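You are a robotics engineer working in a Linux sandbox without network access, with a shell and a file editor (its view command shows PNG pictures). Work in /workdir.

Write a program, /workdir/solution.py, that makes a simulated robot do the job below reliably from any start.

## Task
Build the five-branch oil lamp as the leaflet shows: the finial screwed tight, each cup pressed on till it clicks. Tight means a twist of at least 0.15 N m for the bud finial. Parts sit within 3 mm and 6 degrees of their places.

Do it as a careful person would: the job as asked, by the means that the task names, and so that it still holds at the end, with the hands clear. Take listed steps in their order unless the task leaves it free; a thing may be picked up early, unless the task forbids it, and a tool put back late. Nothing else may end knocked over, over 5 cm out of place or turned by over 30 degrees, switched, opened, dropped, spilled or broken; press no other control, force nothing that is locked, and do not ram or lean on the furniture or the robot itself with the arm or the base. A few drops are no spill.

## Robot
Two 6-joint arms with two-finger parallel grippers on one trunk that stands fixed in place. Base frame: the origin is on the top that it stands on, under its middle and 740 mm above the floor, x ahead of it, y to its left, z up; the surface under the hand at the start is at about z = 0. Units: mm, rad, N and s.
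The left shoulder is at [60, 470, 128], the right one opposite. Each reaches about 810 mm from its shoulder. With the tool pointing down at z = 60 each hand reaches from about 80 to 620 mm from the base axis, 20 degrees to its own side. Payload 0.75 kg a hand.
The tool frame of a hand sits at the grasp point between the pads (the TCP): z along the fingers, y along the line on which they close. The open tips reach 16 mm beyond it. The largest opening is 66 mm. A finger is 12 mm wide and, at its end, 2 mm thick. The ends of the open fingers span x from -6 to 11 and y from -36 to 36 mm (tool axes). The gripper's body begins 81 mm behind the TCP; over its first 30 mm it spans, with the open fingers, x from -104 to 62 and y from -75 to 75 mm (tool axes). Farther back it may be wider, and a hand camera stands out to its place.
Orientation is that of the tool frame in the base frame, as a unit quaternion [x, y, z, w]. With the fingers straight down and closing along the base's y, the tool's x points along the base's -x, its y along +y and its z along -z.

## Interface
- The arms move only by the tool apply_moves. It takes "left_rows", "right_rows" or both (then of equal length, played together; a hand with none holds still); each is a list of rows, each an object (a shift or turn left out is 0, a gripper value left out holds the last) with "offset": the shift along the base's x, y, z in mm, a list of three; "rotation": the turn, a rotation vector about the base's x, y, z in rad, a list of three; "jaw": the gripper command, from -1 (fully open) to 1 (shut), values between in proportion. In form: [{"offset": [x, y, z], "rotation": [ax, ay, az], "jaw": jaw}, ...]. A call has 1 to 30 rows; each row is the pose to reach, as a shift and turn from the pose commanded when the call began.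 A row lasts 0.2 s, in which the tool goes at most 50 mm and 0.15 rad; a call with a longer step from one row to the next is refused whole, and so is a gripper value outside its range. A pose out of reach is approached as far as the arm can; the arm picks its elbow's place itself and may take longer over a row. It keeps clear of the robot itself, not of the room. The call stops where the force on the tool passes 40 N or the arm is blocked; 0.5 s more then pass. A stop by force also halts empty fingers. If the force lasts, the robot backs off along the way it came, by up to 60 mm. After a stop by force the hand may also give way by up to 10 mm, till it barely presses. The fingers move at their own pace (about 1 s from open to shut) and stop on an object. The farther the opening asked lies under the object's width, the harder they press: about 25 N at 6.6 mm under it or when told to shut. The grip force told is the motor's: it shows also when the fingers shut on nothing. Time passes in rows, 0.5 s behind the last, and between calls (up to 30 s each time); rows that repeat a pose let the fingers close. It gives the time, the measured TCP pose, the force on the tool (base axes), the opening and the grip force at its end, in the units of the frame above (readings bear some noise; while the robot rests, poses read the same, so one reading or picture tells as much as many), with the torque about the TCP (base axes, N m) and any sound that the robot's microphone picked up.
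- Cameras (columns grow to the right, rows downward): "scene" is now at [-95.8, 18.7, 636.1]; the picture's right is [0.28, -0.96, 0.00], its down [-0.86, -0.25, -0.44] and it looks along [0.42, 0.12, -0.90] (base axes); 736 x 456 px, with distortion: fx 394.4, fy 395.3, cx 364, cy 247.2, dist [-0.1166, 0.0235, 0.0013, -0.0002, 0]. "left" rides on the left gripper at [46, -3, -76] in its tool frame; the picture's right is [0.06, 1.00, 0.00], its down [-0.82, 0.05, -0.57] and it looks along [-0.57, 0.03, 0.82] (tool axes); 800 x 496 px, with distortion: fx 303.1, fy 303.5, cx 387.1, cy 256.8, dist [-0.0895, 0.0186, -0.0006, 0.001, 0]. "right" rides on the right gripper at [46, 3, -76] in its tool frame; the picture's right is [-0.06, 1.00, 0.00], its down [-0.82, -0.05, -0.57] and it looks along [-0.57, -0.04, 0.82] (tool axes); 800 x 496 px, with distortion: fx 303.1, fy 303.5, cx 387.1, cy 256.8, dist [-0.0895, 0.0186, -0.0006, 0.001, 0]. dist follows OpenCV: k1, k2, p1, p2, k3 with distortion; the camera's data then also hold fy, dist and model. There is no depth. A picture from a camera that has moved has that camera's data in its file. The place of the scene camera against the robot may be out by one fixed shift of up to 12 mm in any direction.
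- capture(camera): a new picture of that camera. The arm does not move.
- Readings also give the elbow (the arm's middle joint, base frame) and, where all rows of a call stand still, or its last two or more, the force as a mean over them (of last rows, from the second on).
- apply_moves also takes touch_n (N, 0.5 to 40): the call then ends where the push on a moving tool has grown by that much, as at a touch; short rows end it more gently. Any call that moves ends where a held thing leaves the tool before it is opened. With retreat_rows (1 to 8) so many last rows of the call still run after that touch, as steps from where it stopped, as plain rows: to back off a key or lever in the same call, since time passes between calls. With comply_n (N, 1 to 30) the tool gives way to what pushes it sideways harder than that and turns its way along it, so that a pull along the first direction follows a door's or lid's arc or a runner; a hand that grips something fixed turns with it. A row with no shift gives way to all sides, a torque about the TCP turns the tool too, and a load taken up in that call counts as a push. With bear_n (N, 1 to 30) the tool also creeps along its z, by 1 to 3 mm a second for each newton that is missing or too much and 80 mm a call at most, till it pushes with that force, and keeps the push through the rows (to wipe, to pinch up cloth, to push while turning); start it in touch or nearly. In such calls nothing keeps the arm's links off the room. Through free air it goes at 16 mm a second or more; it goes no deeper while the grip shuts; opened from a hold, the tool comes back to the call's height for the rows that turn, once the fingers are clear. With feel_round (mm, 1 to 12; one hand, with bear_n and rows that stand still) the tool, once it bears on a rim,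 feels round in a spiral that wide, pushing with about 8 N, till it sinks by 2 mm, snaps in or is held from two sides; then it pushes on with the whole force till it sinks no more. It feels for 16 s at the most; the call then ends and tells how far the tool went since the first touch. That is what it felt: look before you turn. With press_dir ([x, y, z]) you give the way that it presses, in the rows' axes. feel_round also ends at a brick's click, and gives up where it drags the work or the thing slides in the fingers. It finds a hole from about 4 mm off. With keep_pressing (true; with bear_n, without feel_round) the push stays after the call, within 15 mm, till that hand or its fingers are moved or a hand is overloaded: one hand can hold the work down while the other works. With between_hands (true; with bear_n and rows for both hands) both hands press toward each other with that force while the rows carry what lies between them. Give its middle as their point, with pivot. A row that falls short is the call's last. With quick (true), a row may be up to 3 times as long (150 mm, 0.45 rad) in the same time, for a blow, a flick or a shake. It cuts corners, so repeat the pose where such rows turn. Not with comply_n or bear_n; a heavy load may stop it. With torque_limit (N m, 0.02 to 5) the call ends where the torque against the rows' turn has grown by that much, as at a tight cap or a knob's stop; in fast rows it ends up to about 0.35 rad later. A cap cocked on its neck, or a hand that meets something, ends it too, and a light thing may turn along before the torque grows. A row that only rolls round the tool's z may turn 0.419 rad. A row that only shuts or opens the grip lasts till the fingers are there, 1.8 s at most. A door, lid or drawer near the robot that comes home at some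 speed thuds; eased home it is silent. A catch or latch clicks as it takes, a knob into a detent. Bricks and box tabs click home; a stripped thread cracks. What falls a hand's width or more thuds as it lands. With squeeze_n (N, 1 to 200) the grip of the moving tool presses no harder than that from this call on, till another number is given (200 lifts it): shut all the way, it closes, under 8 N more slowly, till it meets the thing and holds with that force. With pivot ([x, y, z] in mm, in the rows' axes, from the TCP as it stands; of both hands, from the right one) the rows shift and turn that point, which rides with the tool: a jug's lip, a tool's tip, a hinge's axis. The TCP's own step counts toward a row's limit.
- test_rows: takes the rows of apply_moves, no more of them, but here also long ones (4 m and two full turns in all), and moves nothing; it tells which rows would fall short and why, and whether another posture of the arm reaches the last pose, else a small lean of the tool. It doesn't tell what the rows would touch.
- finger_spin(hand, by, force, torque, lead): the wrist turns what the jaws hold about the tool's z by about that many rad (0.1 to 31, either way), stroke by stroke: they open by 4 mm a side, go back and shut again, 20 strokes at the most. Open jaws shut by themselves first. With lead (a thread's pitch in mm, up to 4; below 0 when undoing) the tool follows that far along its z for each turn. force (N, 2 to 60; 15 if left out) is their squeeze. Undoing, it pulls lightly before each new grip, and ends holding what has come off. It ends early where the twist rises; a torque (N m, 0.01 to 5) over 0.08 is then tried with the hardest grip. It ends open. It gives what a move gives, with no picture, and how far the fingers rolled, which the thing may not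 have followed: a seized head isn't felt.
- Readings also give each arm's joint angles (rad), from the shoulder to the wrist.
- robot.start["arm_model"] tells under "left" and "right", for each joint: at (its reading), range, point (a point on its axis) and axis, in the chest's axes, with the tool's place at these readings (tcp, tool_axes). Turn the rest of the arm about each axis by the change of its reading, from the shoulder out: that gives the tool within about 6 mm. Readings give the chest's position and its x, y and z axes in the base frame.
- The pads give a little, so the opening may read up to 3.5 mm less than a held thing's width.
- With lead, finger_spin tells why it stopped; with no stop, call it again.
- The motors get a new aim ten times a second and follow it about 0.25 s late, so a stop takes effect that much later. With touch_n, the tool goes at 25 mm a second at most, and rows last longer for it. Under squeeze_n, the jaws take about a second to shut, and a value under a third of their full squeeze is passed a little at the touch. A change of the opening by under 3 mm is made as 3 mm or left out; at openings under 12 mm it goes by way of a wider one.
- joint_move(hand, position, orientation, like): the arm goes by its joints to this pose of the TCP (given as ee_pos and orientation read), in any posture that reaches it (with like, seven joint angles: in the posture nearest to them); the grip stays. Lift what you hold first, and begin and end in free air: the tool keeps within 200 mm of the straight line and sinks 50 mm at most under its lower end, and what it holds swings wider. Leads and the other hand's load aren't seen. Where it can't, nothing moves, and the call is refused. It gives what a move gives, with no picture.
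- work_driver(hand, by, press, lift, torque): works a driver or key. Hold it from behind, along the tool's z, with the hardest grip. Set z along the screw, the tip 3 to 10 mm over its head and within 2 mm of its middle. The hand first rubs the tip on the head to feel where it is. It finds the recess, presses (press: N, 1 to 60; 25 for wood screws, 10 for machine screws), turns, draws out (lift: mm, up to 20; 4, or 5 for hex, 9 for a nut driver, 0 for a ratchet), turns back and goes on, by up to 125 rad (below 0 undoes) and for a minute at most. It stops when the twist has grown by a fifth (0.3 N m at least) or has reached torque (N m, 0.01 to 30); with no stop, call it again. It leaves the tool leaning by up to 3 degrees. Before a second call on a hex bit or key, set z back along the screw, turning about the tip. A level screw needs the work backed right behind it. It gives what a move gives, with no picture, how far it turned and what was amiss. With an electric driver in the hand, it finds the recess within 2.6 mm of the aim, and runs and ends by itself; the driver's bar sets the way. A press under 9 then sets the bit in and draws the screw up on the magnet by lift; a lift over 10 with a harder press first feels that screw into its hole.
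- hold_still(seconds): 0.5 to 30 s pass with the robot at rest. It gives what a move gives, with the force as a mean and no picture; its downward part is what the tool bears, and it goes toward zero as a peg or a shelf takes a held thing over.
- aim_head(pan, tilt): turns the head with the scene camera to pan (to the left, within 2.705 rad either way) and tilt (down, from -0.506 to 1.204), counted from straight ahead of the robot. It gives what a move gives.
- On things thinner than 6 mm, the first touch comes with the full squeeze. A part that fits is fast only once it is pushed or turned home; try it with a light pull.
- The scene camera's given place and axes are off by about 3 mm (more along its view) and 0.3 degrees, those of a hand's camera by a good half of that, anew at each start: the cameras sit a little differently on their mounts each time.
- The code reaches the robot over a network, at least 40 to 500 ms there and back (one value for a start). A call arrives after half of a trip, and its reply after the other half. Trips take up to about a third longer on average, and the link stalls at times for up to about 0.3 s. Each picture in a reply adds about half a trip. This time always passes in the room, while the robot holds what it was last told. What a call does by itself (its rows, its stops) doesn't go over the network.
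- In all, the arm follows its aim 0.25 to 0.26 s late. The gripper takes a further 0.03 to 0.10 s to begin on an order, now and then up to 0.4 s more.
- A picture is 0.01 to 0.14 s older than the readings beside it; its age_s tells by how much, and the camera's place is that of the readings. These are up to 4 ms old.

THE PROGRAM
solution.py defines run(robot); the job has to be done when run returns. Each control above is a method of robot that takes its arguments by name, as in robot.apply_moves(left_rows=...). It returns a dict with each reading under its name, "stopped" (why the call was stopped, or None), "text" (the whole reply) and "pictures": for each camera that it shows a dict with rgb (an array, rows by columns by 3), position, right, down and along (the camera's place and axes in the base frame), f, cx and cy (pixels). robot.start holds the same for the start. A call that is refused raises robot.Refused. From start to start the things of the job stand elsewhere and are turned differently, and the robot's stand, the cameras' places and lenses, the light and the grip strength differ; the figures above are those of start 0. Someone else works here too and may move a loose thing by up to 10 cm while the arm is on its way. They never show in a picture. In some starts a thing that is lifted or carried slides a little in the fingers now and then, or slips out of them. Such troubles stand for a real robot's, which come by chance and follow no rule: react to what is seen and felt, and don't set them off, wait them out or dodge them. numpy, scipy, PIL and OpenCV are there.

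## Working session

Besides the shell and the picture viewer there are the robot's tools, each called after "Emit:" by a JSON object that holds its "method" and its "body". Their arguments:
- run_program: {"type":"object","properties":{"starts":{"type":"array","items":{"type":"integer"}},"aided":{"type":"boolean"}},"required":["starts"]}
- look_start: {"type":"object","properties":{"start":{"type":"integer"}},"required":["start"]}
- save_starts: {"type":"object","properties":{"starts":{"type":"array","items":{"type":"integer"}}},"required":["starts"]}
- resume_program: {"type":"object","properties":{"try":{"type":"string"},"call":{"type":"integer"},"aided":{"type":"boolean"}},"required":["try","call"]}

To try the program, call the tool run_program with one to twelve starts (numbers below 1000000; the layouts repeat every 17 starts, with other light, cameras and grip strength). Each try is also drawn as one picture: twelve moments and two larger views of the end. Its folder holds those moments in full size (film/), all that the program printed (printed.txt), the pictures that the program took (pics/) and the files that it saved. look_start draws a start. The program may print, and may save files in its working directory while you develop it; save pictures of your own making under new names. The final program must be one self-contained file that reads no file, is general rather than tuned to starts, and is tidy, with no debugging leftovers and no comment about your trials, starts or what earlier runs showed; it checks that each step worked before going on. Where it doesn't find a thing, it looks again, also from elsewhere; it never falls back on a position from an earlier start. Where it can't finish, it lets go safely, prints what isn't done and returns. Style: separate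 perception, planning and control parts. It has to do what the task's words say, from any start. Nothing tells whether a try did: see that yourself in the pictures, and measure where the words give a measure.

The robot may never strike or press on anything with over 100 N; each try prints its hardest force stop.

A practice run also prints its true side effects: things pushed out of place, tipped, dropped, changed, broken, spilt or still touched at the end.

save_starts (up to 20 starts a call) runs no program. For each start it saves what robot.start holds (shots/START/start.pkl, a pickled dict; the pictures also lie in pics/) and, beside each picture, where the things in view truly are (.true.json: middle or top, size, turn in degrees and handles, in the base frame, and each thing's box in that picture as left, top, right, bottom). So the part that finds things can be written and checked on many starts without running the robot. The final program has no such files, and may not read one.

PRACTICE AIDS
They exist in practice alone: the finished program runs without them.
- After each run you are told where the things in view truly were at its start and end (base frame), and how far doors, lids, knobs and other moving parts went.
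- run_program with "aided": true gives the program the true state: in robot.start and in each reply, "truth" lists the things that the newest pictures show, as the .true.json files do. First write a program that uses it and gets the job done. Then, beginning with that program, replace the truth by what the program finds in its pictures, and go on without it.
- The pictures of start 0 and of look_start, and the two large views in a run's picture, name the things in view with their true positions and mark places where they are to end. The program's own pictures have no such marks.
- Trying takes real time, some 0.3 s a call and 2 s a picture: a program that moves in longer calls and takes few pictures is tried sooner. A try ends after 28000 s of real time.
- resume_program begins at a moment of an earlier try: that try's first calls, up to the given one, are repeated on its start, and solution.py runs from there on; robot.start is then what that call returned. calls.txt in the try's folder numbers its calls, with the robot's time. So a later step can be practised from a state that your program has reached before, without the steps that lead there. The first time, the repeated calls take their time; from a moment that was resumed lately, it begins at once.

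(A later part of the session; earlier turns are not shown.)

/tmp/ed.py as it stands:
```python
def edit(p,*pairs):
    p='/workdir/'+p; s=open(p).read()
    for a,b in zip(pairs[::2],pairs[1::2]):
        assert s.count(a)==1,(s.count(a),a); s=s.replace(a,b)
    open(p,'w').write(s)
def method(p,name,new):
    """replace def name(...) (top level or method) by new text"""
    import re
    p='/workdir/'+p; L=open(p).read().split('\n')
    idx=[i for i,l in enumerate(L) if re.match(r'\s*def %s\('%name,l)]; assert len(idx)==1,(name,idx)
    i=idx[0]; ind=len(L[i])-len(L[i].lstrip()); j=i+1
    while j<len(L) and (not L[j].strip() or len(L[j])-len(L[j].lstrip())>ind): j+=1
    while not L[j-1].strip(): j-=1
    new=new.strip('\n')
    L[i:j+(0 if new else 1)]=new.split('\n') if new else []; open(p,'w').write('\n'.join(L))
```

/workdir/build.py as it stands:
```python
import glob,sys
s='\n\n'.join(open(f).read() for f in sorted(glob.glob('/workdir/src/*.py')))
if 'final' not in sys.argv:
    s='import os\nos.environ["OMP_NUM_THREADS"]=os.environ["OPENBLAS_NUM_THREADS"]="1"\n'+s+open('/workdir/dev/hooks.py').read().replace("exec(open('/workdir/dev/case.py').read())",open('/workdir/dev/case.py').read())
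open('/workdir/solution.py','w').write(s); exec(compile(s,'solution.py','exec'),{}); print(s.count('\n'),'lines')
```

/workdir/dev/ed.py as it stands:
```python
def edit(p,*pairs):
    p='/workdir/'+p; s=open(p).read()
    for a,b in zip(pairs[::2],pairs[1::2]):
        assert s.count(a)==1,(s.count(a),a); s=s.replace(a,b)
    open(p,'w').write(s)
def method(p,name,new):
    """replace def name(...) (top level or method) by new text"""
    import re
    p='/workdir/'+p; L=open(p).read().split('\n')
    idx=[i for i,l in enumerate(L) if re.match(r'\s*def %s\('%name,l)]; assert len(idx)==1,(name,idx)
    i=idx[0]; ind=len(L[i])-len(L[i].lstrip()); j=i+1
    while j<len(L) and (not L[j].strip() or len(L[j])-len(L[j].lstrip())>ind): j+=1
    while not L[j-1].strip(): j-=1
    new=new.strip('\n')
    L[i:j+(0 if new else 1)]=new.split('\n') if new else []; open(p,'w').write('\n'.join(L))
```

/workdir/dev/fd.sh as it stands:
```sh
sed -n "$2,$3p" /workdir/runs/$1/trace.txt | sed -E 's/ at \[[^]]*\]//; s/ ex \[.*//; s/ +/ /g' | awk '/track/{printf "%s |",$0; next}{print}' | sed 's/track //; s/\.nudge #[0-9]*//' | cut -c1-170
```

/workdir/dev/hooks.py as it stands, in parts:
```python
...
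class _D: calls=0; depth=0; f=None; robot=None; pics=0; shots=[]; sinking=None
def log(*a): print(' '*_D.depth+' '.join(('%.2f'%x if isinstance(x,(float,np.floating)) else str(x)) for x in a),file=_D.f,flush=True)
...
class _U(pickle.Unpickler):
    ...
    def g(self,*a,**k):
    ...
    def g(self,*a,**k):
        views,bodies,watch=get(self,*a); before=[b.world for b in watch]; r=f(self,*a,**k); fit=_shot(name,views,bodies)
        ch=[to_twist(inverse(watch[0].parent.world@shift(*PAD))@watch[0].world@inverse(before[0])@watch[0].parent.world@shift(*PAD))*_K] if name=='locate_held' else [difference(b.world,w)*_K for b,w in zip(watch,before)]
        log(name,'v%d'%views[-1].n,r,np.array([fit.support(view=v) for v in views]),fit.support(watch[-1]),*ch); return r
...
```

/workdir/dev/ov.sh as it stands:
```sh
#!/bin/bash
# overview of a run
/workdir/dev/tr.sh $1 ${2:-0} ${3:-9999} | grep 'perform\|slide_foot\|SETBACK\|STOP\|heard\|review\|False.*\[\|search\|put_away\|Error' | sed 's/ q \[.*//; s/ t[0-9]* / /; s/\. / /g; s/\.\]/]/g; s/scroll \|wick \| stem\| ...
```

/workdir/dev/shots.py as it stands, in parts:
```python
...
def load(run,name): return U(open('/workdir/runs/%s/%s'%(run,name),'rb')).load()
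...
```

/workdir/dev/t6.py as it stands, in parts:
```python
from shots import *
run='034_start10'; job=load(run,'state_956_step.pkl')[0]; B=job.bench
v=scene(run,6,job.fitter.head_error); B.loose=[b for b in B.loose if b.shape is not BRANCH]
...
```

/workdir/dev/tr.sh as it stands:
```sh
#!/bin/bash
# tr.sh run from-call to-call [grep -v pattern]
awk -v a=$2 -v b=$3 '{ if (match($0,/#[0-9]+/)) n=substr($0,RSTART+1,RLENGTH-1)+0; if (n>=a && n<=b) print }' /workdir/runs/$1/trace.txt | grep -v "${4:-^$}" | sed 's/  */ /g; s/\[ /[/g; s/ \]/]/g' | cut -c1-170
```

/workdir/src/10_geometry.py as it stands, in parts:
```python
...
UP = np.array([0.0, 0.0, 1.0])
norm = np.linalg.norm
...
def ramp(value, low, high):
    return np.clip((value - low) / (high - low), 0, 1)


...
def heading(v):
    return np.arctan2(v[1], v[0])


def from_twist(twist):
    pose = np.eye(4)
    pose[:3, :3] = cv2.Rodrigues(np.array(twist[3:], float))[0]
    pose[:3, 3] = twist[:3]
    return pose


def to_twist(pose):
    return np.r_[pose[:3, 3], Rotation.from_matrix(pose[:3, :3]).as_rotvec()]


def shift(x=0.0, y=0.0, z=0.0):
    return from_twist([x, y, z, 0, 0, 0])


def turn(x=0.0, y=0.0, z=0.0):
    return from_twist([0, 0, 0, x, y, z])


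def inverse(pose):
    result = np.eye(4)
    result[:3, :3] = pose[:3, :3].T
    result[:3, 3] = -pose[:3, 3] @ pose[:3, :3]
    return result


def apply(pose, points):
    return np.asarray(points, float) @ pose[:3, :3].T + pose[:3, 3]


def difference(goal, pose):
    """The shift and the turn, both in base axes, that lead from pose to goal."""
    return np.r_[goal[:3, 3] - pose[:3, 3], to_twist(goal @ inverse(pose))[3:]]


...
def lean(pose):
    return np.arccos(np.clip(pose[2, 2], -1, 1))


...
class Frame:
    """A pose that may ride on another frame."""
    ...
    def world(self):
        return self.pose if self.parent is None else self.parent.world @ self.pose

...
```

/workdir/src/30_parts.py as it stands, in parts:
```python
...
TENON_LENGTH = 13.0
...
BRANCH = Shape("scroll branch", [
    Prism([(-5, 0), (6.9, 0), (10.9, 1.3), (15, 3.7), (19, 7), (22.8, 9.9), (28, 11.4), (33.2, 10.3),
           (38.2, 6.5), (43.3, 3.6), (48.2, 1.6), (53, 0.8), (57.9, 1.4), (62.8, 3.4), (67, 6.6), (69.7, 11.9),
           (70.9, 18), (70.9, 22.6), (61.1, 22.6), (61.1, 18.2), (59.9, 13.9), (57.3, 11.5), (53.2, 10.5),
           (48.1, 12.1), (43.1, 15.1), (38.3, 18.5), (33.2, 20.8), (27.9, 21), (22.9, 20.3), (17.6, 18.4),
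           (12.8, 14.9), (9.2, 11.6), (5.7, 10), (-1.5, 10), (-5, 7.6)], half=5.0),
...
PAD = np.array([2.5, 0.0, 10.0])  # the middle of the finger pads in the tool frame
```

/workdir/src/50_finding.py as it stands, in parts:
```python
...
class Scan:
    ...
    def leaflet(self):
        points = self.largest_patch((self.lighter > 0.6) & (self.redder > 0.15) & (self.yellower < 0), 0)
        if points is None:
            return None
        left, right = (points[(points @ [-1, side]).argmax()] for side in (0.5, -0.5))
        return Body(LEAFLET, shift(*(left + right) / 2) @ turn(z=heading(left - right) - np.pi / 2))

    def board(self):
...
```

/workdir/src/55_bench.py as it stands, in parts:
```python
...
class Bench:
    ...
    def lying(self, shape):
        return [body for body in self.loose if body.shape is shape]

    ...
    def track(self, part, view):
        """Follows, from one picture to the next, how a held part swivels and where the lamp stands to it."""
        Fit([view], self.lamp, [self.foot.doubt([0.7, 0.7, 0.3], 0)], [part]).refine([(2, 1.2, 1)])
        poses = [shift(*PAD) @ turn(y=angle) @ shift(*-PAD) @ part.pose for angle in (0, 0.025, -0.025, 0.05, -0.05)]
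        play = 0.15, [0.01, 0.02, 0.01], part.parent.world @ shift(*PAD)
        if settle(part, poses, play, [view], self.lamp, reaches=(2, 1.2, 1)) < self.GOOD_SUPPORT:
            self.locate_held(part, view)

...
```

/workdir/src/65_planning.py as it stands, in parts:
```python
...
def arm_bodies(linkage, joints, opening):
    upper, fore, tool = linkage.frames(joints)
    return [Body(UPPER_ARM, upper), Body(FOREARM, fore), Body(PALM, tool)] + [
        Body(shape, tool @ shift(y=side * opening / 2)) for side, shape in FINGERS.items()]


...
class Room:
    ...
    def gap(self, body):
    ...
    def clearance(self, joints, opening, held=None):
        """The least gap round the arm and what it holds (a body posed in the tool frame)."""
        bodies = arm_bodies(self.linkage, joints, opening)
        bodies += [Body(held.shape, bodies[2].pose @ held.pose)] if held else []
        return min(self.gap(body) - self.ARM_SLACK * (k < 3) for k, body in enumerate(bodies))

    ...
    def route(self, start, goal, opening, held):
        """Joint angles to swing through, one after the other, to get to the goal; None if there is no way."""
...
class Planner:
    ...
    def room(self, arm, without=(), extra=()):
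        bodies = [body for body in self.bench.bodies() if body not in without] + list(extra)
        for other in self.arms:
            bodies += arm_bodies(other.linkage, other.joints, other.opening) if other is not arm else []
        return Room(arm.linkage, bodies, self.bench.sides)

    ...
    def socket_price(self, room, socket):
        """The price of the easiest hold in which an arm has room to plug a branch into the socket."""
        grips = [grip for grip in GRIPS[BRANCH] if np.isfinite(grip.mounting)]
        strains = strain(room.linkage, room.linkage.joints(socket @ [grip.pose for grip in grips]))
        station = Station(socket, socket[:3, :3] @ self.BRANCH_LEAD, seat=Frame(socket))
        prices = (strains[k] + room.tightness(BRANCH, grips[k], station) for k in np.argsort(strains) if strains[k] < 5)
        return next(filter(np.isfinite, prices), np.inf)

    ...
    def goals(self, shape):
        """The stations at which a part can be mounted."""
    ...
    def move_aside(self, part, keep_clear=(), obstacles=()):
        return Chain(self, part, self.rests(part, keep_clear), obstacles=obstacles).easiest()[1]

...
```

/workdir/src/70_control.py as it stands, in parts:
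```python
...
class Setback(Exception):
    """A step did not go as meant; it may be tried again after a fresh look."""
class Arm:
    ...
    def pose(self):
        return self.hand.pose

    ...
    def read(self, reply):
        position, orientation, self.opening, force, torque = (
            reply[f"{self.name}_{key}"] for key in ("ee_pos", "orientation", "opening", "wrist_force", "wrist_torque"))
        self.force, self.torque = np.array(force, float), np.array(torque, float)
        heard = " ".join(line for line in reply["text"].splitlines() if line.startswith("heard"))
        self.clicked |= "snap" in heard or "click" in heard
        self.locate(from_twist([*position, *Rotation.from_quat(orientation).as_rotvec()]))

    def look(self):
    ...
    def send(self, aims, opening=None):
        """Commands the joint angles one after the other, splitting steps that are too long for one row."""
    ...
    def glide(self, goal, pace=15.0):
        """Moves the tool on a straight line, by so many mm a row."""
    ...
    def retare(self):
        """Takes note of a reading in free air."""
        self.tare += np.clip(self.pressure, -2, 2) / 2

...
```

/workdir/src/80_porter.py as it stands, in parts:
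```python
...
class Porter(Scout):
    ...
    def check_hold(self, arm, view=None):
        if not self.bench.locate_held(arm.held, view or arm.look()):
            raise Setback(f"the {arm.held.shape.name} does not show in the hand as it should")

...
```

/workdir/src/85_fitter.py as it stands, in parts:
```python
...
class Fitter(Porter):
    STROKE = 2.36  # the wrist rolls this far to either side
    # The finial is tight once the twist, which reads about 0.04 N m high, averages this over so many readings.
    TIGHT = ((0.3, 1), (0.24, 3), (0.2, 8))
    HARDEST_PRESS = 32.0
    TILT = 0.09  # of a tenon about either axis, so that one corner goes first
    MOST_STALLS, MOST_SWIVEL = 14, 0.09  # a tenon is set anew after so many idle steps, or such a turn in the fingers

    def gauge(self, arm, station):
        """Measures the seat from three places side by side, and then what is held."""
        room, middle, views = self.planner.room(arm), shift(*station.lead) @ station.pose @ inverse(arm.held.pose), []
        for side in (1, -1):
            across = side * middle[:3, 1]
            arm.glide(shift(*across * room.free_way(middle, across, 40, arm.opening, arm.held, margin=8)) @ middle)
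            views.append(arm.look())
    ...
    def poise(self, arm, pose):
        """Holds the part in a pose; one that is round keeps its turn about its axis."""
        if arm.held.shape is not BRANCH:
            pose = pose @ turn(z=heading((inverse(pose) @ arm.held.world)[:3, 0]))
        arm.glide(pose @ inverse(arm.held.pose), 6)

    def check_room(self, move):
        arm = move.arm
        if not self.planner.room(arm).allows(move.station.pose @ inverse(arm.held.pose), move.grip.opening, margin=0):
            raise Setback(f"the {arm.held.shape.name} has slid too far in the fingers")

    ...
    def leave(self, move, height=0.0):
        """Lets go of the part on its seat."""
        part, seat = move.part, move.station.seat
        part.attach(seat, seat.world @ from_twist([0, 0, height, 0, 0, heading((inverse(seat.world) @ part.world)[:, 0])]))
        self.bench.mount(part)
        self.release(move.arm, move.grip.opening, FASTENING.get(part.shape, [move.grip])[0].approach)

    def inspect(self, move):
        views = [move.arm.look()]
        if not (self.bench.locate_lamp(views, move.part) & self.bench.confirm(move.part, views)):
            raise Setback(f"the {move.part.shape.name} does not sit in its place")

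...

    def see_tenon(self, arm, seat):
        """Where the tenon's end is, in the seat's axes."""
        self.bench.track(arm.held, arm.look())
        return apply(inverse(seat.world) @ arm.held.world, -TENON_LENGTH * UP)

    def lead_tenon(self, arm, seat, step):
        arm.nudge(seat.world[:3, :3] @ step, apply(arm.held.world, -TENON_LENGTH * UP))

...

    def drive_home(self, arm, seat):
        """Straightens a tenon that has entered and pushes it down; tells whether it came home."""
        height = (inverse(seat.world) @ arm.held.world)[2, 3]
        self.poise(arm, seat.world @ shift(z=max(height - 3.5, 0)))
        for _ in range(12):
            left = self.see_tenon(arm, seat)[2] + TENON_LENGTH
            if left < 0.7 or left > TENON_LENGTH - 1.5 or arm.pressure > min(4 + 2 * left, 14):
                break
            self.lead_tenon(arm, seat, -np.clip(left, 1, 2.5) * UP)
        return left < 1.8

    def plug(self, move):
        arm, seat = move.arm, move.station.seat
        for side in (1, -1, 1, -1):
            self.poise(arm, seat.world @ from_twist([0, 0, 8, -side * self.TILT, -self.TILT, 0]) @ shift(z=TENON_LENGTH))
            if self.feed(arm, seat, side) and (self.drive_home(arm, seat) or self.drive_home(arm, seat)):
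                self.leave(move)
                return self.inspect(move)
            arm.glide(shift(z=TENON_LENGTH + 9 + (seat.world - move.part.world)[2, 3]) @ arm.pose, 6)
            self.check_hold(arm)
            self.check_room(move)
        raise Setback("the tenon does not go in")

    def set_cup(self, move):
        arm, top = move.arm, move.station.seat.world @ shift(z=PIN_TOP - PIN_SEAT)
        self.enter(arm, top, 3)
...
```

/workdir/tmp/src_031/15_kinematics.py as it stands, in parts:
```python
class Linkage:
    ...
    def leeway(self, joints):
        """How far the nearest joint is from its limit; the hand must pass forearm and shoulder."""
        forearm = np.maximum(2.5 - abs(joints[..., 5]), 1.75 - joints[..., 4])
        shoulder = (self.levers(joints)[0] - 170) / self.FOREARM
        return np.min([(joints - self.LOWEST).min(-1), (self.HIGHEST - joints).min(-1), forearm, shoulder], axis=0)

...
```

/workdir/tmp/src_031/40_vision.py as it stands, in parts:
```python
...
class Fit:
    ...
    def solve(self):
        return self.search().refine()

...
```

```bash
cd /workdir; bash dev/fd.sh 041_start6 1 300 | sed -E 's/ sup [0-9.]+ [0-9.]+//; s/F \[[^]]*\]//; s/ ?v[0-9]+ tip//' | grep -v glide
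```

```text
TRIAL (0, 0, 0, 0)
 [ 1.66 0.73 8.28 0.06 -0.78 -0.12] sw 0.1 | [ 0.87 -0.92 -3. ]  p-1.4
 [-1.47 -0.61 5.28 0.11 0.15 0.03] sw 0.0 | [-0.75 0.82 -2.64]  p-1.8
 [ 0.46 -0.7 1.56 0.23 -0.08 0.02] sw 0.0 | [-0.35 -0.47 -0.8 ]  p-1.7
 [ 0.91 0.35 0.85 0.26 -0.23 0.09] sw 0.1 | [ 0.45 -0.51 -0.8 ]  p1.6
 [ 0.76 0.46 0.52 0.26 -0.2 0.07] sw 0.0 | [ 0.48 -0.39 -0.8 ]  p-1.1
 [-0.11 0.06 -1.36 0.17 0.28 0.01] sw -0.0 | [ 0.02 0.09 -0.8 ]  p0.2
 [-0.15 -0.29 -1.92 0.15 0.33 0.07] sw 0.0 | [-0.23 0.03 -0.8 ]  p3.5
 [-0.07 -0.4 -2.09 0.22 0.32 0.2 ] sw 0.0 | [-0.28 -0.05 0.16]  p0.0
 [ 0.15 -0.46 -2.4 0.28 0.23 -0.16] sw 0.1 | [-0.27 -0.21 -0.8 ]  p0.7
 [ 0.06 -0.45 -2.99 0.33 0.28 -0.12] sw 0.0 | [-0.28 -0.14 -0.77]  p0.3
 [ 1.25 0.67 7.24 0.44 -0.33 -0.06] sw 0.0 |TRIAL (0, 0, 0, 0.07)
 [-1.3 1.23 12.08 0.16 0.14 -0.05] sw -0.0 | [ 0.5 1.15 -3. ]  p0.3
 [ 0.87 0.96 8.3 0.07 -0.13 -0.07] sw 0.1 | [ 0.84 -0.34 -3. ]  p0.4
 [-0.13 -1. 7.25 0.14 0.32 0.13] sw 0.0 | [-0.69 -0.15 -3. ]  p1.9
 [ 0.12 -1.04 5.37 0.08 0.48 0.07] sw 0.0 | [-0.66 -0.33 -2.68]  p-0.1
 [-0.01 -0.29 1.98 0.33 0.93 0.08] sw 0.0 | [-0.19 -0.06 -0.99]  p0.1
 [-0.13 -0.04 1.71 0.4 1.07 0.05] sw 0.0 | [-0.06 0.08 -0.85]  p-0.0
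 [0.7 0.06 0.08 0.42 0.99 0.02] sw 0.0 | [ 0.21 -0.44 -0.8 ]  p-0.4
 [ 0.18 0.43 -1.25 0.38 1.46 0.01] sw 0.0 | [ 0.33 -0.01 -0.8 ]  p0.4
 [-0.4 0.09 -1.09 0.48 1.76 0.09] sw 0.0 | [-0.04 0.28 -0.8 ]  p1.6
 [ 0.54 -0.15 -1.94 0.61 1.66 0.17] sw 0.0 | [ 0.03 -0.39 -0.8 ]  p1.9
 [-0.02 0.07 -1.67 0.63 1.95 0.18] sw -0.0 | [ 0.04 0.03 -0.8 ]  p-0.7
 [-0.19 0.02 -1.76 0.62 2.18 0.31] sw -0.0 | [-0.03 0.13 -0.59]  p0.3
 [-0.39 0.14 -1.52 0.6 2.31 0.25] sw 0.0 | [-0. 0.29 -0.7 ]  p1.3
 [0.75 0.64 7.64 0.63 1.64 0.06] sw 0.0 |TRIAL (0.08, -0.08, 0.5, 0.07)
 [-0.02 1.01 10.12 4.6 -4.72 0.04] sw -0.1 | [ 0.21 0.46 -3. ]  p-0.5
 [ 0.38 0.18 7.04 4.61 -4.68 0.11] sw -0.0 | [-0.24 0. -3. ]  p0.3
 [ 0.08 0.19 5.16 4.65 -4.8 0.12] sw -0.0 | [-0.3 0.2 -2.58]  p-0.8
 [ 1.9 0.51 -0.73 4.85 -4.88 0.21] sw 0.0 | [ 0.8 -0.56 -0.8 ]  p-2.0
 [ 0.22 -0.08 -2.29 4.79 -4.21 0.22] sw -0.1 | [ 0.27 -0.29 -0.8 ]  p-1.7
 [-0.25 0.53 8.55 4.91 -4.72 -0.03] sw -0.0 |TRIAL (-0.08, -0.08, 0.5, 0.07)
 [-0.16 1.32 10.15 -4.16 -4.96 -0. ] sw -0.0 | [ 1.04 0.87 -3. ]  p-1.3
 [ 1.45 0.19 4.49 -4.23 -5.04 -0.02] sw -0.0 | [ 0.68 -0.46 -2.25]  p0.3
 [ 1.44 -0.64 3.04 -4.3 -4.97 0.04] sw 0.0 | [ 0.13 -0.65 -1.52]  p-0.7
 [ 0.12 -1.08 0.94 -4.36 -4.49 0.02] sw 0.1 | [-0.47 0.11 -0.8 ]  p-1.4
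 [ 0.45 -0.94 0.27 -4.24 -4.57 0.11] sw -0.0 | [-0.3 -0.07 -0.8 ]  p0.4
 [ 0.43 -0.91 -0.33 -4.16 -4.51 0.11] sw -0.0 | [-0.58 -0.75 -0.8 ]  p0.5
 [ 0.32 -0.6 -2.38 -4.12 -4.45 -0.02] sw 0.1 | [-0.45 -0.63 -0.8 ]  p1.7
 [ 0.92 0.15 9.57 -4.03 -4.79 0.45] sw 0.0 |TRIAL (0.08, -0.08, 0.5, 0)
 [-0.33 1.64 9.58 4.44 -4.86 -0.12] sw -0.0 | [ 0.55 0.82 -3. ]  p-0.2
 [ 1.16 0.8 5.92 4.5 -4.89 -0.04] sw 0.0 | [ 0.36 -0.36 -2.96]  p0.9
 [-0.1 0.64 5.2 4.53 -4.42 -0. ] sw 0.0 | [-0.05 0.43 -2.6 ]  p1.1
 [ 1.18 0.42 2.26 4.58 -4.48 -0.01] sw -0.0 | [ 0.11 -0.47 -1.13]  p0.8
 [ 0.1 0.67 2.18 4.74 -4.1 0.05] sw 0.0 | [ 0.02 0.3 -1.09]  p1.2
 [ 0.29 0.52 2.12 4.73 -4.08 0.06] sw -0.0 | [-0.04 0.14 -1.06]  p1.0
 [ 0.29 0.35 1.65 4.74 -3.98 0.09] sw 0.0 | [-0.15 0.1 -0.83]  p-1.6
 [ 1.44 -0.05 -0.23 4.74 -4.07 0.11] sw 0.0 | [ 0.43 -0.69 -0.8 ]  p-0.2
 [ 0.66 0.05 -1.21 4.84 -3.69 0.16] sw 0.0 | [ 0.46 -0.55 -0.8 ]  p0.9
 [ 0.07 -0.29 -2.03 4.65 -3.25 0.2 ] sw 0.0 | [ 0.09 -0.24 -0.68]  p0.0
 [ 0.06 -0.26 -1.82 4.67 -3.21 0.18] sw -0.0 | [ 0.11 -0.23 -0.8 ]  p0.9
 [ 0.17 -0.22 -1.75 4.67 -3.22 0.19] sw 0.0 | [ 0.16 -0.29 -0.69]  p3.1
 [-0.07 -0.16 -1.95 4.75 -2.76 0.25] sw 0.0 | [ 0.15 -0.12 0.02]  p2.8
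 [-0.07 -0.15 -1.96 4.77 -2.73 0.28] sw 0.0 | [ 0.15 -0.12 -0.06]  p3.8
 [-0.45 -0.46 8.78 4.94 -3.28 0.03] sw 0.0 |TRIAL (0, 0, 0, 0)
 [-1.78 0.56 8.39 0.12 -0.65 -0.34] sw 0.1 | [-0.06 1.3 -3. ]  p-0.1
 [ 1.26 0.43 4.95 0.16 -0.69 -0.34] sw 0.0 | [ 0.59 -0.73 -2.48]  p0.6
 [ 0.17 0.5 5.36 0.22 -0.35 -0.36] sw -0.0 | [ 0.37 0.01 -2.68]  p-1.4
 [ 0.84 -0.31 1.87 0.36 -0.13 0.09] sw 0.0 | [-0. -0.63 -0.94]  p-0.9
 [ 0.23 0.12 0.21 0.33 0.33 -0.19] sw 0.0 | [ 0.13 -0.12 -0.8 ]  p-0.1
 [ 0.36 0.04 0.03 0.37 0.42 -0.18] sw -0.0 | [ 0.11 -0.23 -0.8 ]  p1.3
 [ 0.87 -0.07 -0.79 0.35 0.43 -0.18] sw 0.0 | [ 0.16 -0.59 -0.57]  p0.1
 [-0.19 0.16 -1.65 0.46 1. -0.18] sw -0.0 | [ 0.06 0.16 -0.8 ]  p0.8
 [-0.27 0.01 -1.68 0.48 1.14 -0.12] sw -0.0 | [-0.06 0.18 -0.74]  p0.9
 [ 0.02 -0.03 -2.18 0.53 1.22 -0.16] sw -0.0 | [-0.02 -0.02 -0.71]  p1.4
 [ 0.14 -0.1 -2.26 0.5 1.3 -0.15] sw -0.0 | [-0.04 -0.12 -0.52]  p2.5
 [ 0.06 -0.06 -2.13 0.52 1.4 -0.1 ] sw 0.0 | [-0.02 -0.05 -0.16]  p2.3
 [ 3.38 0.43 8.4 0.6 0.68 -0.01] sw -0.0 |TRIAL (-0.08, 0.06, 0.5, 0.07)
 [ 1.89 1.37 7.48 -4.16 2.62 -0.06] sw -0.0 | [ 1.8 -1.13 -3. ]  p-0.3
 [-0.57 1.02 5.69 -3.88 3.69 0.02] sw 0.0 | [ 0.98 0.41 -2.84]  p0.9
 [-0.81 -0.44 4.09 -3.82 4. 0.13] sw -0.0 | [-0.04 0.22 -2.05]  p-0.4
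 [ 0.42 -0.59 0.75 -3.77 4.13 0.02] sw -0.0 | [ 0.16 -0.63 -0.8 ]  p0.9
 [-0.5 -1.3 1.43 -3.75 4.46 0.1 ] sw -0.0 | [-0.53 -0.19 -0.8 ]  p0.9
 [-0.66 -1.46 1.66 -3.74 4.59 0.14] sw -0.0 | [-0.67 -0.13 -0.83]  p1.6
 [-1.28 -0.61 0.8 -3.61 5. -0.02] sw -0.0 | [-0.26 0.49 -0.8 ]  p0.9
 [-0.52 -0.52 -0.31 -3.68 4.96 -0.13] sw 0.0 | [-0.73 0.34 -0.69]  p0.2
 [-0.1 0.24 -0.7 -3.54 5.12 -0.04] sw -0.0 | [-0.14 0.25 -0.8 ]  p1.2
 [ 0.07 1.02 -0.44 -3.42 5.25 0.21] sw -0.0 | [ 0.42 0.32 -0.68]  p2.2
 [ 0.31 0.37 -0.52 -3.51 5.34 0.03] sw -0.0 | [ 0.05 0.01 -0.8 ]  p1.7
 [ 0.74 -0.31 -1.11 -3.5 5.36 0.08] sw -0.0 | [-0.29 -0.44 -0.11]  p3.5
 [-0.7 0.08 -0. -3.54 5.84 -0.04] sw -0.0 | [-0.39 0.61 -0.48]  p1.7
 [ 1.43 -0.01 -1.06 -3.42 5.35 -0.01] sw -0.0 | [ 0.06 -0.82 -0.42]  p3.7
 [ 0.51 0.9 8.8 -3.51 5.51 0.02] sw -0.0 |
```

```bash
cd /workdir/dev; cat > e1.py <<'E'
from ed import *
f='src/85_fitter.py'; c='src/70_control.py'
method(c,'nudge','''
    def nudge(self, step, point=None, stir=0.0):
        """Shifts a point that rides with the tool (else the TCP) by a few mm; the tool's lean gives a little.

        With stir, the tool circles round the new place, at first so many mm off it, and twists to and fro.
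        """
        local = np.zeros(3) if point is None else apply(inverse(self.pose), point)
        axes, friction = np.eye(6)[self.SMOOTH_JOINTS], self.friction(self.joints)
        rates = np.array([apply(self.linkage.pose(self.joints + 1e-4 * axis), local) - apply(self.pose, local)
                          for axis in axes]) / 1e-4
        change = np.linalg.solve(rates @ rates.T + 100 * np.eye(3), rates @ step) @ axes
        before, self.drive = self.drive, np.clip(self.drive + change / (2 * self.BREAKAWAY), -1, 1)
        aim, circling = self.aim + change + 0.8 * friction * (self.drive - before), []
        if stir:
            swings = stir / np.array([norm(rates[0]), np.inf, np.inf, np.inf, norm(rates[2]), 50])
            phases = np.arange(12)[:, None] * np.pi / 3 + [0, 0, 0, 0, np.pi / 2, np.pi / 4]
            circling = aim + (swings + friction * (swings > 0)) * np.sin(phases) * ramp(phases, 15, 8)
            self.drive[swings > 0] = 0
        self.send([*circling, aim, aim])
''')
edit(f,'''    TILT = 0.09  # of a tenon about either axis, so that one corner goes first
''','')
method(f,'see_tenon',''); method(f,'lead_tenon',''); method(f,'drive_home','')
method(f,'feed','''
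    def feed(self, arm, seat):
        """Leads the tenon down its socket, with a look before each step; tells whether it came home."""
        branch, hold, lowest, stalls = arm.held, arm.held.pose, np.inf, 0
        for _ in range(40):
            self.bench.track(branch, arm.look())
            tip = apply(branch.world, -TENON_LENGTH * UP)
            *miss, depth = seat.world[:3, 3] - tip
            if depth < -1.5:
                arm.retare()
            stalls, lowest = (0, -depth) if -depth < max(lowest - 0.4, 1 - 99 * (depth > -1)) else (stalls + 1, lowest)
            if depth > TENON_LENGTH - min(0.7 + 0.5 * stalls, 1.8):
                return True
            if stalls > self.MOST_STALLS or norm(difference(branch.pose, hold)[3:]) > self.MOST_SWIVEL:
                break
            if depth < 0.8:
                sideways = 0.7 * np.array(miss)
                down = np.clip(-depth / 2, 1, 3) * (norm(miss) < 0.9 + 0.4 * max(-depth, 0))
            else:
                sideways, down = (0, 0), np.clip(min(depth / 2, TENON_LENGTH - depth), 1, 2.5)
            allowed = np.clip(2 + depth, 3, 8)
            down = min(down, (allowed - arm.pressure) / 2) if depth > -1.5 else down
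            arm.nudge([*sideways, -max(down, -0.5)], tip, stir=bool(stalls) * min(1.2 + 0.3 * stalls, 3))
        return False
''')
edit(f,"stalls, lowest = (0, -depth) if -depth < max(lowest - 0.4, 1 - 99 * (depth > -1)) else (stalls + 1, lowest)","stalls, deepest = (0, depth) if depth < -1 or depth > deepest + 0.4 else (stalls + 1, deepest)","hold, lowest, stalls = arm.held, arm.held.pose, np.inf, 0","hold, deepest, stalls = arm.held, arm.held.pose, -np.inf, 0","= 14, 0.09","= 8, 0.1")
method(f,'plug','''
    def plug(self, move):
        """The push turns the branch's far end down in the fingers, so it is held a little high."""
        arm, seat = move.arm, move.station.seat
        for _ in range(3):
            self.poise(arm, seat.world @ from_twist([0, 0, TENON_LENGTH + 8, 0, -0.025, 0]))
            if self.feed(arm, seat):
                self.leave(move)
                return self.inspect(move)
            arm.glide(shift(z=TENON_LENGTH + 9 + (seat.world - move.part.world)[2, 3]) @ arm.pose, 6)
            self.check_hold(arm)
            self.check_room(move)
        raise Setback("the tenon does not go in")
''')
E
python e1.py; cat > case.py <<'E'
RESUME=('036_start6',453,'plug')
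def resumed(job,obj,name,a):
    move=a[0]; arm,seat0=move.arm,move.station.seat; arm.drive=np.zeros(6); arm.tare=0; h0=arm.held.pose
    hub=seat0.parent; hub.pose=hub.pose@turn(z=np.radians(37.9-48.2))
    for off in [(0,0),(.8,0),(-.8,-.5),(0,.5),(0,-1.3),(.8,-1.2),(-.8,.2)]:
        n=_D.calls; log('TRIAL',off); seat=Frame(seat0.pose@shift(off[0]-.5,off[1]),hub)
        obj.poise(arm, seat.world @ from_twist([0, 0, TENON_LENGTH + 8, 0, -0.025, 0]))
        print(off,obj.feed(arm,seat),_D.calls-n)
        arm.glide(shift(z=TENON_LENGTH + 9 + (seat.world - move.part.world)[2, 3]) @ arm.pose, 6)
        job.bench.track(arm.held,arm.look())
        if norm(difference(h0,arm.held.pose)[3:])>.2 or _D.calls>640: break
E
cd ..; python build.py
```

```text
2532 lines
```

Emit:
{"method": "resume_program", "body": {"try": "036_start6", "call": 453, "aided": true}}

```text
start 6: the program ran to its end; ended at 1000 s after 204 calls; force stops 0; side effects: lamp branch is still touched; picture: runs/042_start6/film.png
truly, at the start (base frame, mm): lamp foot middle [200.0, -12.0, 100.0], turned 55.0 degrees; bulb stem middle [503.0, 254.0, 22.0], turned 129.0 degrees; five-hole hub middle [491.0, 103.0, 16.0], turned -92.0 degrees; banded stem middle [317.0, -132.0, 26.0], turned -136.0 degrees; top bowl middle [353.0, -202.0, 11.0], turned 13.0 degrees; scroll branch middle [374.0, 145.0, 14.0], turned -28.0 degrees; scroll branch middle [164.0, 133.0, 14.0], turned 141.0 degrees; scroll branch middle [280.0, 355.0, 8.0], turned -176.0 degrees; scroll branch middle [343.0, 8.0, 14.0], turned -124.0 degrees; scroll branch middle [209.0, 234.0, 14.0], turned -129.0 degrees; bud finial middle [186.0, -161.0, 26.0], turned 12.0 degrees; wick cup middle [395.0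, -87.0, 13.0], turned 165.0 degrees; wick cup middle [389.0, -320.0, 13.0], turned -147.0 degrees; wick cup middle [448.0, -14.0, 13.0], turned 81.0 degrees; wick cup middle [229.0, -322.0, 13.0], turned 139.0 degrees; wick cup middle [470.0, -365.0, 13.0], turned -177.0 degrees
truly, at the end (base frame, mm): lamp foot middle [201.0, -14.0, 100.0], turned 53.0 degrees; five-hole hub middle [201.0, -13.0, 99.0], turned -108.0 degrees; banded stem middle [200.0, -14.0, 141.0], turned -81.0 degrees; top bowl middle [201.0, -14.0, 178.0], turned 87.0 degrees; scroll branch middle [374.0, 145.0, 14.0], turned -28.0 degrees; scroll branch middle [181.0, 43.0, 132.0], turned 109.0 degrees; scroll branch middle [280.0, 355.0, 8.0], turned -176.0 degrees; scroll branch middle [300.0, -197.0, 14.0], turned 90.0 degrees; scroll branch middle [209.0, 234.0, 14.0], turned -129.0 degrees; bud finial middle [201.0, -14.0, 215.0], turned 154.0 degrees; wick cup middle [395.0, -87.0, 13.0], turned 165.0 degrees; wick cup middle [389.0, -320.0, 13.0], turned -147.0 degrees; wick cup middle [448.0, -14.0, 13.0], turned 81.0 degrees; wick cup middle [229.0, -322.0, 13.0], turned 139.0 degrees; wick cup middle [470.0, -365.0, 13.0], turned -177.0 degrees; branch board middle [374.0, 309.0, 10.0], turned -94.0 degrees
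(0, 0) True 28
(0.8, 0) True 26
(-0.8, -0.5) True 32
(0, 0.5) True 24
(0, -1.3) True 26
(0.8, -1.2) True 24
(-0.8, 0.2) True 30
calls 657 real 600 cpu 23 lamp 6
```

```bash
cd /workdir; cat > dev/fs.py <<'E'
import re,sys
for run in sys.argv[1:]:
    T=open('/workdir/runs/%s/trace.txt'%run).read()
    for m in re.finditer(r'feed #(\d+).*?-> (\w+)',T,re.S):
        tips=[list(map(float,x.split())) for x in re.findall(r'tip \[([^\]]*)\]',m[0])]; p=[0]+[float(x) for x in re.findall(r'\] p(\S+) ex',m[0])]
        print(run[3:],m[1],m[2],len(tips),' '.join('%.1f,%.1f,%.1f/%.0f'%(*t[:3],q) if t[2]>-3.5 else '%.1f/%.0f'%(t[2],q) for t,q in zip(tips,p) if t[2]<.5),'| end %.1f %.1f rot %.1f %.1f %.1f'%(*tips[-1][:2],*tips[-1][3:]))
E
python dev/fs.py 042_start6
```

```text
_start6 454 True 14 0.3,0.0,-0.9/0 -0.3,-0.6,-1.7/0 0.0,-0.5,-2.0/5 -3.5/-1 -5.3/-1 -5.8/2 -10.1/1 -12.1/1 -12.7/2 | end 0.1 -0.5 rot 0.5 -0.1 -0.1
_start6 484 True 13 1.5,0.5,-0.4/-2 0.7,-0.4,-2.0/-1 0.4,-0.4,-2.4/-1 0.4,-0.5,-2.8/-1 -3.7/-0 -7.1/-1 -8.4/-1 -11.7/-1 -12.7/-1 | end 0.3 -0.5 rot 0.6 0.3 -0.0
_start6 512 True 16 -0.7,-1.1,0.1/-1 -0.4,-1.4,-0.4/0 -0.3,-0.7,-0.9/-1 -0.1,-0.6,-1.4/-2 -0.8,-0.4,-1.4/4 -0.3,-0.2,-1.9/3 -0.3,-0.2,-2.0/7 -0.3,-0.1,-1.9/2 -4.7/-2 -5.3/2 -8.4/2 -9.9/3 -13.8/-2 | end 0.2 -0.5 rot 0.3 0.6 0.1
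_start6 546 True 12 0.9,0.4,-1.6/1 0.7,0.2,-2.0/-1 -3.6/-2 -4.5/0 -6.6/1 -8.6/-0 -12.7/-0 | end 0.3 -0.4 rot 0.3 0.6 -0.2
_start6 572 True 13 0.2,0.2,-1.4/-1 -0.3,0.2,-1.8/-0 0.3,-0.6,-3.1/-1 -4.2/1 -5.9/2 -9.8/1 -10.1/3 -14.3/7 | end 0.1 -0.4 rot 0.7 1.1 -0.4
_start6 600 True 12 0.7,-0.3,-0.4/0 0.6,-0.7,-2.3/-0 0.5,-0.6,-2.8/0 -4.6/-0 -5.8/-0 -9.5/-2 -12.4/-1 | end 0.3 -0.6 rot 0.4 0.9 -0.1
_start6 626 True 15 -0.8,-0.6,-1.4/1 -0.6,-0.6,-1.7/4 0.1,-0.6,-2.5/4 0.3,-0.6,-2.6/4 0.3,-0.6,-3.3/1 -3.7/3 -7.2/2 -9.1/3 -11.2/4 -12.5/5 | end 0.1 -0.6 rot 0.5 0.5 -0.1
```

```bash
cd /workdir/dev; cat > e1.py <<'E'
from ed import *
f='src/85_fitter.py'
method(f,'feed','''
    def feed(self, arm, seat):
        """Leads the tenon down its socket, with a look before each step; tells whether it came home.

        Once it is in the socket's mouth it is not steered any more, only stirred where it sticks.
        """
        branch, hold, deepest, stalls = arm.held, arm.held.pose, -np.inf, 0
        while stalls <= self.MOST_STALLS and norm(difference(branch.pose, hold)[3:]) < self.MOST_SWIVEL:
            self.bench.track(branch, arm.look())
            tip = apply(branch.world, -TENON_LENGTH * UP)
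            *miss, depth = seat.world[:3, 3] - tip
            stalls, deepest = (0, depth) if depth > deepest + 0.4 else (stalls + 1, deepest)
            if depth > TENON_LENGTH - min(0.7 + 0.5 * stalls, 1.8):
                return True
            if depth < -1.5 and not stalls:
                arm.retare()
            if depth < 0.8:
                sideways = 0.7 * np.array(miss)
                down = np.clip(-depth / 2, 1, 3) * (norm(miss) < 0.9 + 0.4 * max(-depth, 0))
            else:
                sideways, down = (0, 0), np.clip(min(depth / 2, TENON_LENGTH - depth), 1, 2.5)
            spare_force = np.clip(2 + abs(depth), 3, 8) - arm.pressure
            stir = min(1.2 + 0.3 * stalls, 3) if stalls and depth > -1 else 0
            arm.nudge([*sideways, -np.clip(spare_force / 2, -0.5, down)], tip, stir)
        return False
''')
E
python e1.py; bash ov.sh 036_start5 1240 1500 | cut -c1-200 | head -24; bash ov.sh 036_start8 490 900 | cut -c1-200 | head -50; ls ../runs/036_start{0,5,8}/state*step.pkl | sed 's/.*start//; s/_step.pkl//; s/.state_/:/' | sort -t: -k1,1n -k2,2n | tr '\n' ' '
```

```text
 #1250 left branch at [199 250 14] grip [22 0 14] lean 0.60o -> seat [340 -60 99]
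 !! SETBACK the tenon does not go in #1416
 !! SETBACK there is no free way for the arm #1418
 !! SETBACK there is no free way for the arm #1420
 !! SETBACK there is no free way for the arm #1422
 !! SETBACK there is no free way for the arm #1424
 !! SETBACK there is no free way for the arm #1426
 !! SETBACK there is no free way for the arm #1428
 !! SETBACK there is no free way for the arm #1430
 !! SETBACK there is no free way for the arm #1432
 !! SETBACK there is no free way for the arm #1434
 !! SETBACK there is no free way for the arm #1436
 !! SETBACK there is no free way for the arm #1438
 !! SETBACK there is no free way for the arm #1440
 !! SETBACK there is no free way for the arm #1442
 !! SETBACK there is no free way for the arm #1444
 !! SETBACK there is no free way for the arm #1446
 confirm branch v494 False 211.79 0.23 [-0.17 -0.39 0.21] 1.53
 !! SETBACK the branch does not sit in its place #494
 review v498 gone [] new ['branch [327 136 14] lean 0.26'] missing [] 
 #498 left branch at [327 136 14] grip [22 0 14] lean 0.50o -> seat [214 86 99]
 locate v500 False [0.08] 0.08 [0 0 0 0 0 0]
 !! SETBACK the branch is not where it was #500
 review v504 gone [] new ['branch [527 716 7] lean 1.48'] missing [] 
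 #504 left branch at [272 274 16] grip [28 0 16] lean 0.40i -> seat [239 85 99]
 !! SETBACK the tenon does not go in #650
 put_away #655 t1656
 #668 left branch at [200 300 15] grip [34 0 15] lean 0.40i -> seat [240 85 99]
 !! STOP stopped in row 5 (left hand): the force on the tool passed its limit at 48 N (the readings are from after the stop); the commanded pose is no
 !! SETBACK stopped in row 5 (left hand): the force on the tool passed its limit at 48 N (the readings are from after the stop); the commanded pose is
 #678 left branch at [200 300 14] grip [28 0 16] lean 0.40i -> seat [230 72 99]
 locate_lamp v700 False [0.08 0.06 0.13] 0.12 [0 0 0 0 0 0] [0 0 0 0 0 0]
 !! SETBACK the lamp is not where it was #700
 put_away #705 t1792
 !! SETBACK there is no place to set the branch down #705
 put_away #706 t1795
 !! SETBACK there is no place to set the branch down #706
 put_away #707 t1797
 !! SETBACK there is no place to set the branch down #707
 put_away #708 t1800
 !! SETBACK there is no place to set the branch down #708
 put_away #709 t1802
 !! SETBACK there is no place to set the branch down #709
 put_away #710 t1805
 !! SETBACK there is no place to set the branch down #710
 review v711 gone ['branch [527 716 7] lean 1.48'] new ['branch [508 705 7] lean 1.62'] missing [] 
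 put_away #711 t1809
 !! SETBACK there is no place to set the branch down #711
 review v712 gone ['branch [508 705 7] lean 1.62'] new ['branch [515 717 14] lean 0.26'] missing [] 
 put_away #712 t1814
 !! SETBACK there is no place to set the branch down #712
 review v713 gone ['branch [515 717 14] lean 0.26'] new ['branch [501 702 11] lean 3.11'] missing [] 
 put_away #713 t1819
 !! SETBACK there is no place to set the branch down #713
 review v714 gone ['branch [501 702 11] lean 3.11'] new ['branch [508 706 7] lean 1.61'] missing [] 
 put_away #714 t1824
 !! SETBACK there is no place to set the branch down #714
 review v715 gone ['branch [508 706 7] lean 1.61'] new ['branch [497 700 11] lean 3.05'] missing [] 
put_away #715 t1829
 !! SETBACK there is no place to set the branch down #715
 review v716 gone ['branch [497 700 11] lean 3.05'] new ['branch [515 717 14] lean 0.26'] missing [] 
put_away #716 t1834
 !! SETBACK there is no place to set the branch down #716
 review v717 gone ['branch [515 717 14] lean 0.26'] new ['branch [512 717 15] lean 2.85'] missing [] 
put_away #717 t1838
 !! SETBACK there is no place to set the branch down #717
0:0 0:72 0:119 0:170 0:184 0:225 0:248 0:476 0:502 0:555 0:605 0:628 0:675 0:725 0:728 0:729 0:730 0:731 0:732 0:733 0:734 0:735 0:736 0:737 0:738 0:739 0:740 0:741 0:742 5:0 5:80 5:130 5:174 5:217 5:419 5:442 5:466 5:480 5:505 5:556 5:605 5:628 5:683 5:857 5:1042 5:1234 5:1418 5:1420 5:1422 5:1424 5:1426 5:1428 5:1430 5:1432 5:1434 5:1436 5:1438 5:1440 8:0 8:75 8:121 8:166 8:202 8:224 8:420 8:442 8:495 8:501 8:652 8:675 8:702 8:705 8:706 8:707 8:708 8:709 8:710 8:711 8:712 8:713 
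```

```bash
cd /workdir/dev; grep -n "perform #668" -A14 ../runs/036_start8/trace.txt | cut -c1-200; grep -n "perform #678" -A45 ../runs/036_start8/trace.txt | grep -v nudge | cut -c1-200; grep -n "def within_reach" -A5 ../src/50_finding.py; cat > t1.py <<'E'
from shots import *
np.set_printoptions(precision=2,suppress=True,linewidth=200)
job=load('036_start5','state_1418_step.pkl')[0]; arm=[a for a in job.fitter.arms if a.held][0]; room=job.planner.room(arm)
print('S5',arm.name,arm.joints,'leeway',arm.linkage.leeway(arm.joints),'clear',room.clearance(arm.joints,arm.opening,arm.held),'park',room.clearance(arm.parking,arm.opening,arm.held),[round(room.gap(b)) for b in arm_bodies(arm.linkage,arm.parking,10)],job.bench.sides,[a.parked for a in job.fitter.arms],job.bench.leaflet.world[:3,3])
for a in job.fitter.arms: print(a.name,a.joints-a.parking,job.planner.room(a).route(a.joints,a.parking,a.opening,a.held))
job=load('036_start0','state_725_step.pkl')[0]; b=job.bench; P=job.planner; part=b.lying(BRANCH)[0]; g=P.goals(BRANCH)
print('S0',part.middle,lean(part.world),np.degrees(heading(part.world[:3,0])),'goal',g[0].pose[:3,3],[P.socket_price(P.room(a),g[0].pose) for a in P.arms],P.move_aside(part),b.sides, b.board.world[:3,3])
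job=load('036_start8','state_705_step.pkl')[0]; arm=[a for a in job.fitter.arms if a.held][0]; print('S8',to_twist(inverse(arm.held.pose)@shift(*PAD)),np.pi-lean(arm.held.pose))
E
python t1.py
```

```text
765: perform #668 t1695 left scroll branch at [200. 300.  15.] grip [34.  0. 15.] lean 0.40i -> seat [240.  85.  99.] q [-0.84  0.17  1.77 -0.47  1.18 -1.54]
766-  close_in #668 t1695
767-   .swing #669 miss [-16.57  -6.08 -10.69] F [12.4 10.8 17.7] p13.1 ex [0. 0. 0.]
768-   locate v670 True [0.97] 0.97 [ 0.17 -0.3  -0.02 -0.25  0.37  0.03]
769-   .glide #671 miss [15.84  5.9   9.26 -0.03 -3.78  5.27] F [ 0.7 -1.3  4.4] p-0.2 ex [12.4  9.4  1.5]
770-   locate v672 True [0.97 0.77] 0.85 [-0.3   0.36 -0.39  0.24 -0.28 -0.01]
771-   .glide #673 miss [12.83 14.   -4.94  1.86 -2.27  5.61] F [  5.4 -16.4  32.4] p27.8 ex [13.3 13.3 -2.9]
772-   !! STOP stopped in row 5 (left hand): the force on the tool passed its limit at 48 N (the readings are from after the stop); the commanded pose is now the measured one
773-   !! SETBACK stopped in row 5 (left hand): the force on the tool passed its limit at 48 N (the readings are from after the stop); the commanded pose is now the measured one #674
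774-retreat #674 t1712
775- .glide #675 miss [-1.07  1.29 -2.09  0.98  0.28  0.28] F [ 1.1  0.1 -6.1] p-10.7 ex [-0.6  0.4  0.8]
776-step #675 t1713
777- take_stock #675 t1713
778-  .swing #676 miss [-2.66  2.53 -1.83] F [ 1.5 -0.6 -5.6] p-10.2 ex [0. 0. 0.]
779- perform #678 t1719 left scroll branch at [200. 300.  14.] grip [28.  0. 16.] lean 0.40i -> seat [230.  72.  99.] q [-0.9   0.18  1.74 -0.46  1.17 -1.59]
779: perform #678 t1719 left scroll branch at [200. 300.  14.] grip [28.  0. 16.] lean 0.40i -> seat [230.  72.  99.] q [-0.9   0.18  1.74 -0.46  1.17 -1.59]
780-  close_in #678 t1719
781-   .swing #679 miss [-3.37 -3.02 -2.78] F [3.3 3.5 5.9] p1.3 ex [0. 0. 0.]
782-   locate v680 True [0.96] 0.96 [-2.53  3.12  0.21  0.09  0.05  2.05]
783-   .glide #681 miss [ 4.21  2.55  2.53 -0.03 -0.96  1.86] F [ 0.6 -0.8  4.1] p-0.5 ex [3.5 2.9 0. ]
784-   locate v682 True [0.96 0.95] 0.95 [ 0.04  0.01 -0.13  0.08  0.1  -0.04]
785-   .glide #683 miss [ 3.6   4.17  2.3   0.08 -1.17  1.84] F [ 0.3 -1.   3.2] p-1.4 ex [ 2.7  5.4 -0.9]
786-   .glide #684 miss [ 3.01  3.85  2.2   0.18 -1.23  1.81] F [ 5.  -6.8 -3.2] p-7.8 ex [3.  3.9 2.1]
787-   .glide #685 miss [ 3.11  4.06  2.4   0.21 -1.24  1.9 ] F [ 3.7 -5.3 -2.6] p-7.2 ex [3.1 4.1 2.3]
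788-   .glide #686 miss [ 3.1   3.76  2.39  0.26 -1.15  1.92] F [ 4.  -6.1 -1.9] p-6.5 ex [3.1 3.8 2.3]
789-   .glide #687 miss [ 3.11  2.55  2.98  0.23 -1.14  1.83] F [ 4.1 -6.8 -1.8] p-6.4 ex [3.3 2.3 2.7]
790-   .glide #688 miss [ 3.1   2.35  2.98  0.25 -1.19  1.98] F [ 3.4 -6.4 -3.3] p-7.9 ex [3.1 2.3 3. ]
792-   .trim #689 miss [ 1.13 -0.89  1.85 -0.24 -1.29  1.12] F [ 1.4 -2.4 -5.3] p-9.9 ex [2.5 2.4 3.8]
793-  .grip #690 9.60 F [ 0.4 -0.4  0.6] p-4.0 ex [2.2 1.3 3. ]
794-  .glide #691 miss [ 3.25  1.38  3.97  0.22 -1.06  1.42] F [ 0.6  0.1 -7.8] p-11.5 ex [3.3 1.4 4. ]
795-  locate_held v692 True [0.9] 0.90 [-0.56  0.46  0.16  0.29  0.05  0.36]
796-  carry #692 t1746
797-   .swing #693 miss [4.16 1.93 4.35] F [ 0.6 -1.6 -5.3] p-6.4 ex [0. 0. 0.]
798-   .swing #694 miss [-10.18  -7.58   6.54] F [  6.2   3.9 -12.3] p-13.4 ex [0. 0. 0.]
799-  gauge #694 t1758
800-   .glide #695 miss [ 1.94 -1.27  0.76 -0.55  0.42  0.2 ] F [12.  -0.8 -2.9] p-4.0 ex [ 0.5 -0.6  1. ]
801-   .glide #697 miss [ 5.03  1.62  3.02 -0.13  0.14  0.53] F [ -7.8  11.  -11.6] p-12.7 ex [5.  1.6 3.1]
802-   .glide #699 miss [ 7.3   6.78 -8.03  1.25 -0.24  0.71] F [ 8.3 -8.   0.6] p-0.5 ex [ 6.4  6.5 -4.3]
803-   locate_held v700 True [0.94] 0.94 [ -1.74   0.06   0.83  -0.4  -18.19  -0.27]
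804-   locate_lamp v700 False [0.08 0.06 0.13] 0.12 [0. 0. 0. 0. 0. 0.] [0. 0. 0. 0. 0. 0.]
805-   !! SETBACK the lamp is not where it was #700
806-retreat #700 t1779
807- .grip #701 9.60 F [ 8.7 -8.1 -0.4] p-1.5 ex [ 6.7  6.4 -4.1]
808- .glide #702 miss [ 8.52  7.84 -5.32  1.39 -0.18  0.45] F [-0.8 -1.1 -6.6] p-7.7 ex [ 8.4  7.9 -1.6]
809-step #702 t1784
810- take_stock #702 t1784
811-  .swing #703 miss [ 7.54  9.22 -8.22] F [8.2 0.  3.3] p2.2 ex [0. 0. 0.]
812- put_away #705 t1792
813-  !! SETBACK there is no place to set the scroll branch down #705
814-retreat #705 t1793
815-step #705 t1793
816- take_stock #705 t1793
817- put_away #706 t1795
818-  !! SETBACK there is no place to set the scroll branch down #706
819-retreat #706 t1795
820-step #706 t1795
821- take_stock #706 t1795
822- put_away #707 t1797
823-  !! SETBACK there is no place to set the scroll branch down #707
824-retreat #707 t1798
6:def within_reach(points):
7-    gaps = [norm(points[..., :2] - shoulder[:2], axis=-1) for shoulder in SHOULDERS.values()]
8-    return (np.min(gaps, axis=0) < 760) & (points[..., 0] > -90) & (abs(points[..., 1]) < 830)
9-
10-
11-def resting(shape, attitude, place, level=0.0):
S5 left [-0.82  0.95  0.36 -0.73  1.73  1.22] leeway -0.19899466584774234 clear 4.723413616526779 park 25.0 [30, 30, 30, 30, 30] (np.float64(-701.2103963699019), 620.0) [np.False_, np.True_] [543.21 -50.46   0.  ]
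left [-0.82  1.29 -1.35 -0.73 -0.04  1.22] None
right [ 0.   -0.01  0.01  0.01 -0.01 -0.  ] [[ 0.   -0.34  1.71  0.    1.77  0.  ]]
S0 [255.89 518.53  13.98] 0.26000000000000045 -105.06670752039119 goal [309.35 -27.02  98.99] [inf, inf] Move(arm=<core.Arm object at 0x7effa17987d0>, part=<core.Body object at 0x7effa17806b0>, spin=array([[1., 0., 0., 0.],
       [0., 1., 0., 0.],
       [0., 0., 1., 0.],
       [0., 0., 0., 1.]]), grip=<core.Grip object at 0x7effa174c250>, station=Station(pose=array([[  0.  ,  -1.  ,   0.  , 100.  ],
       [  0.97,   0.  ,   0.26, 112.6 ],
       [ -0.26,   0.  ,   0.97,  13.42],
       [  0.  ,   0.  ,   0.  ,   1.  ]]), lead=array([ 0.,  0., 50.]), price=np.float64(0.0), seat=None)) (np.float64(-628.1108526416392), np.float64(780.5715581558632)) [314.21 302.14   0.  ]
S8 [25.1  -0.52 16.85  0.   -2.41  0.  ] 0.735134806048884
```

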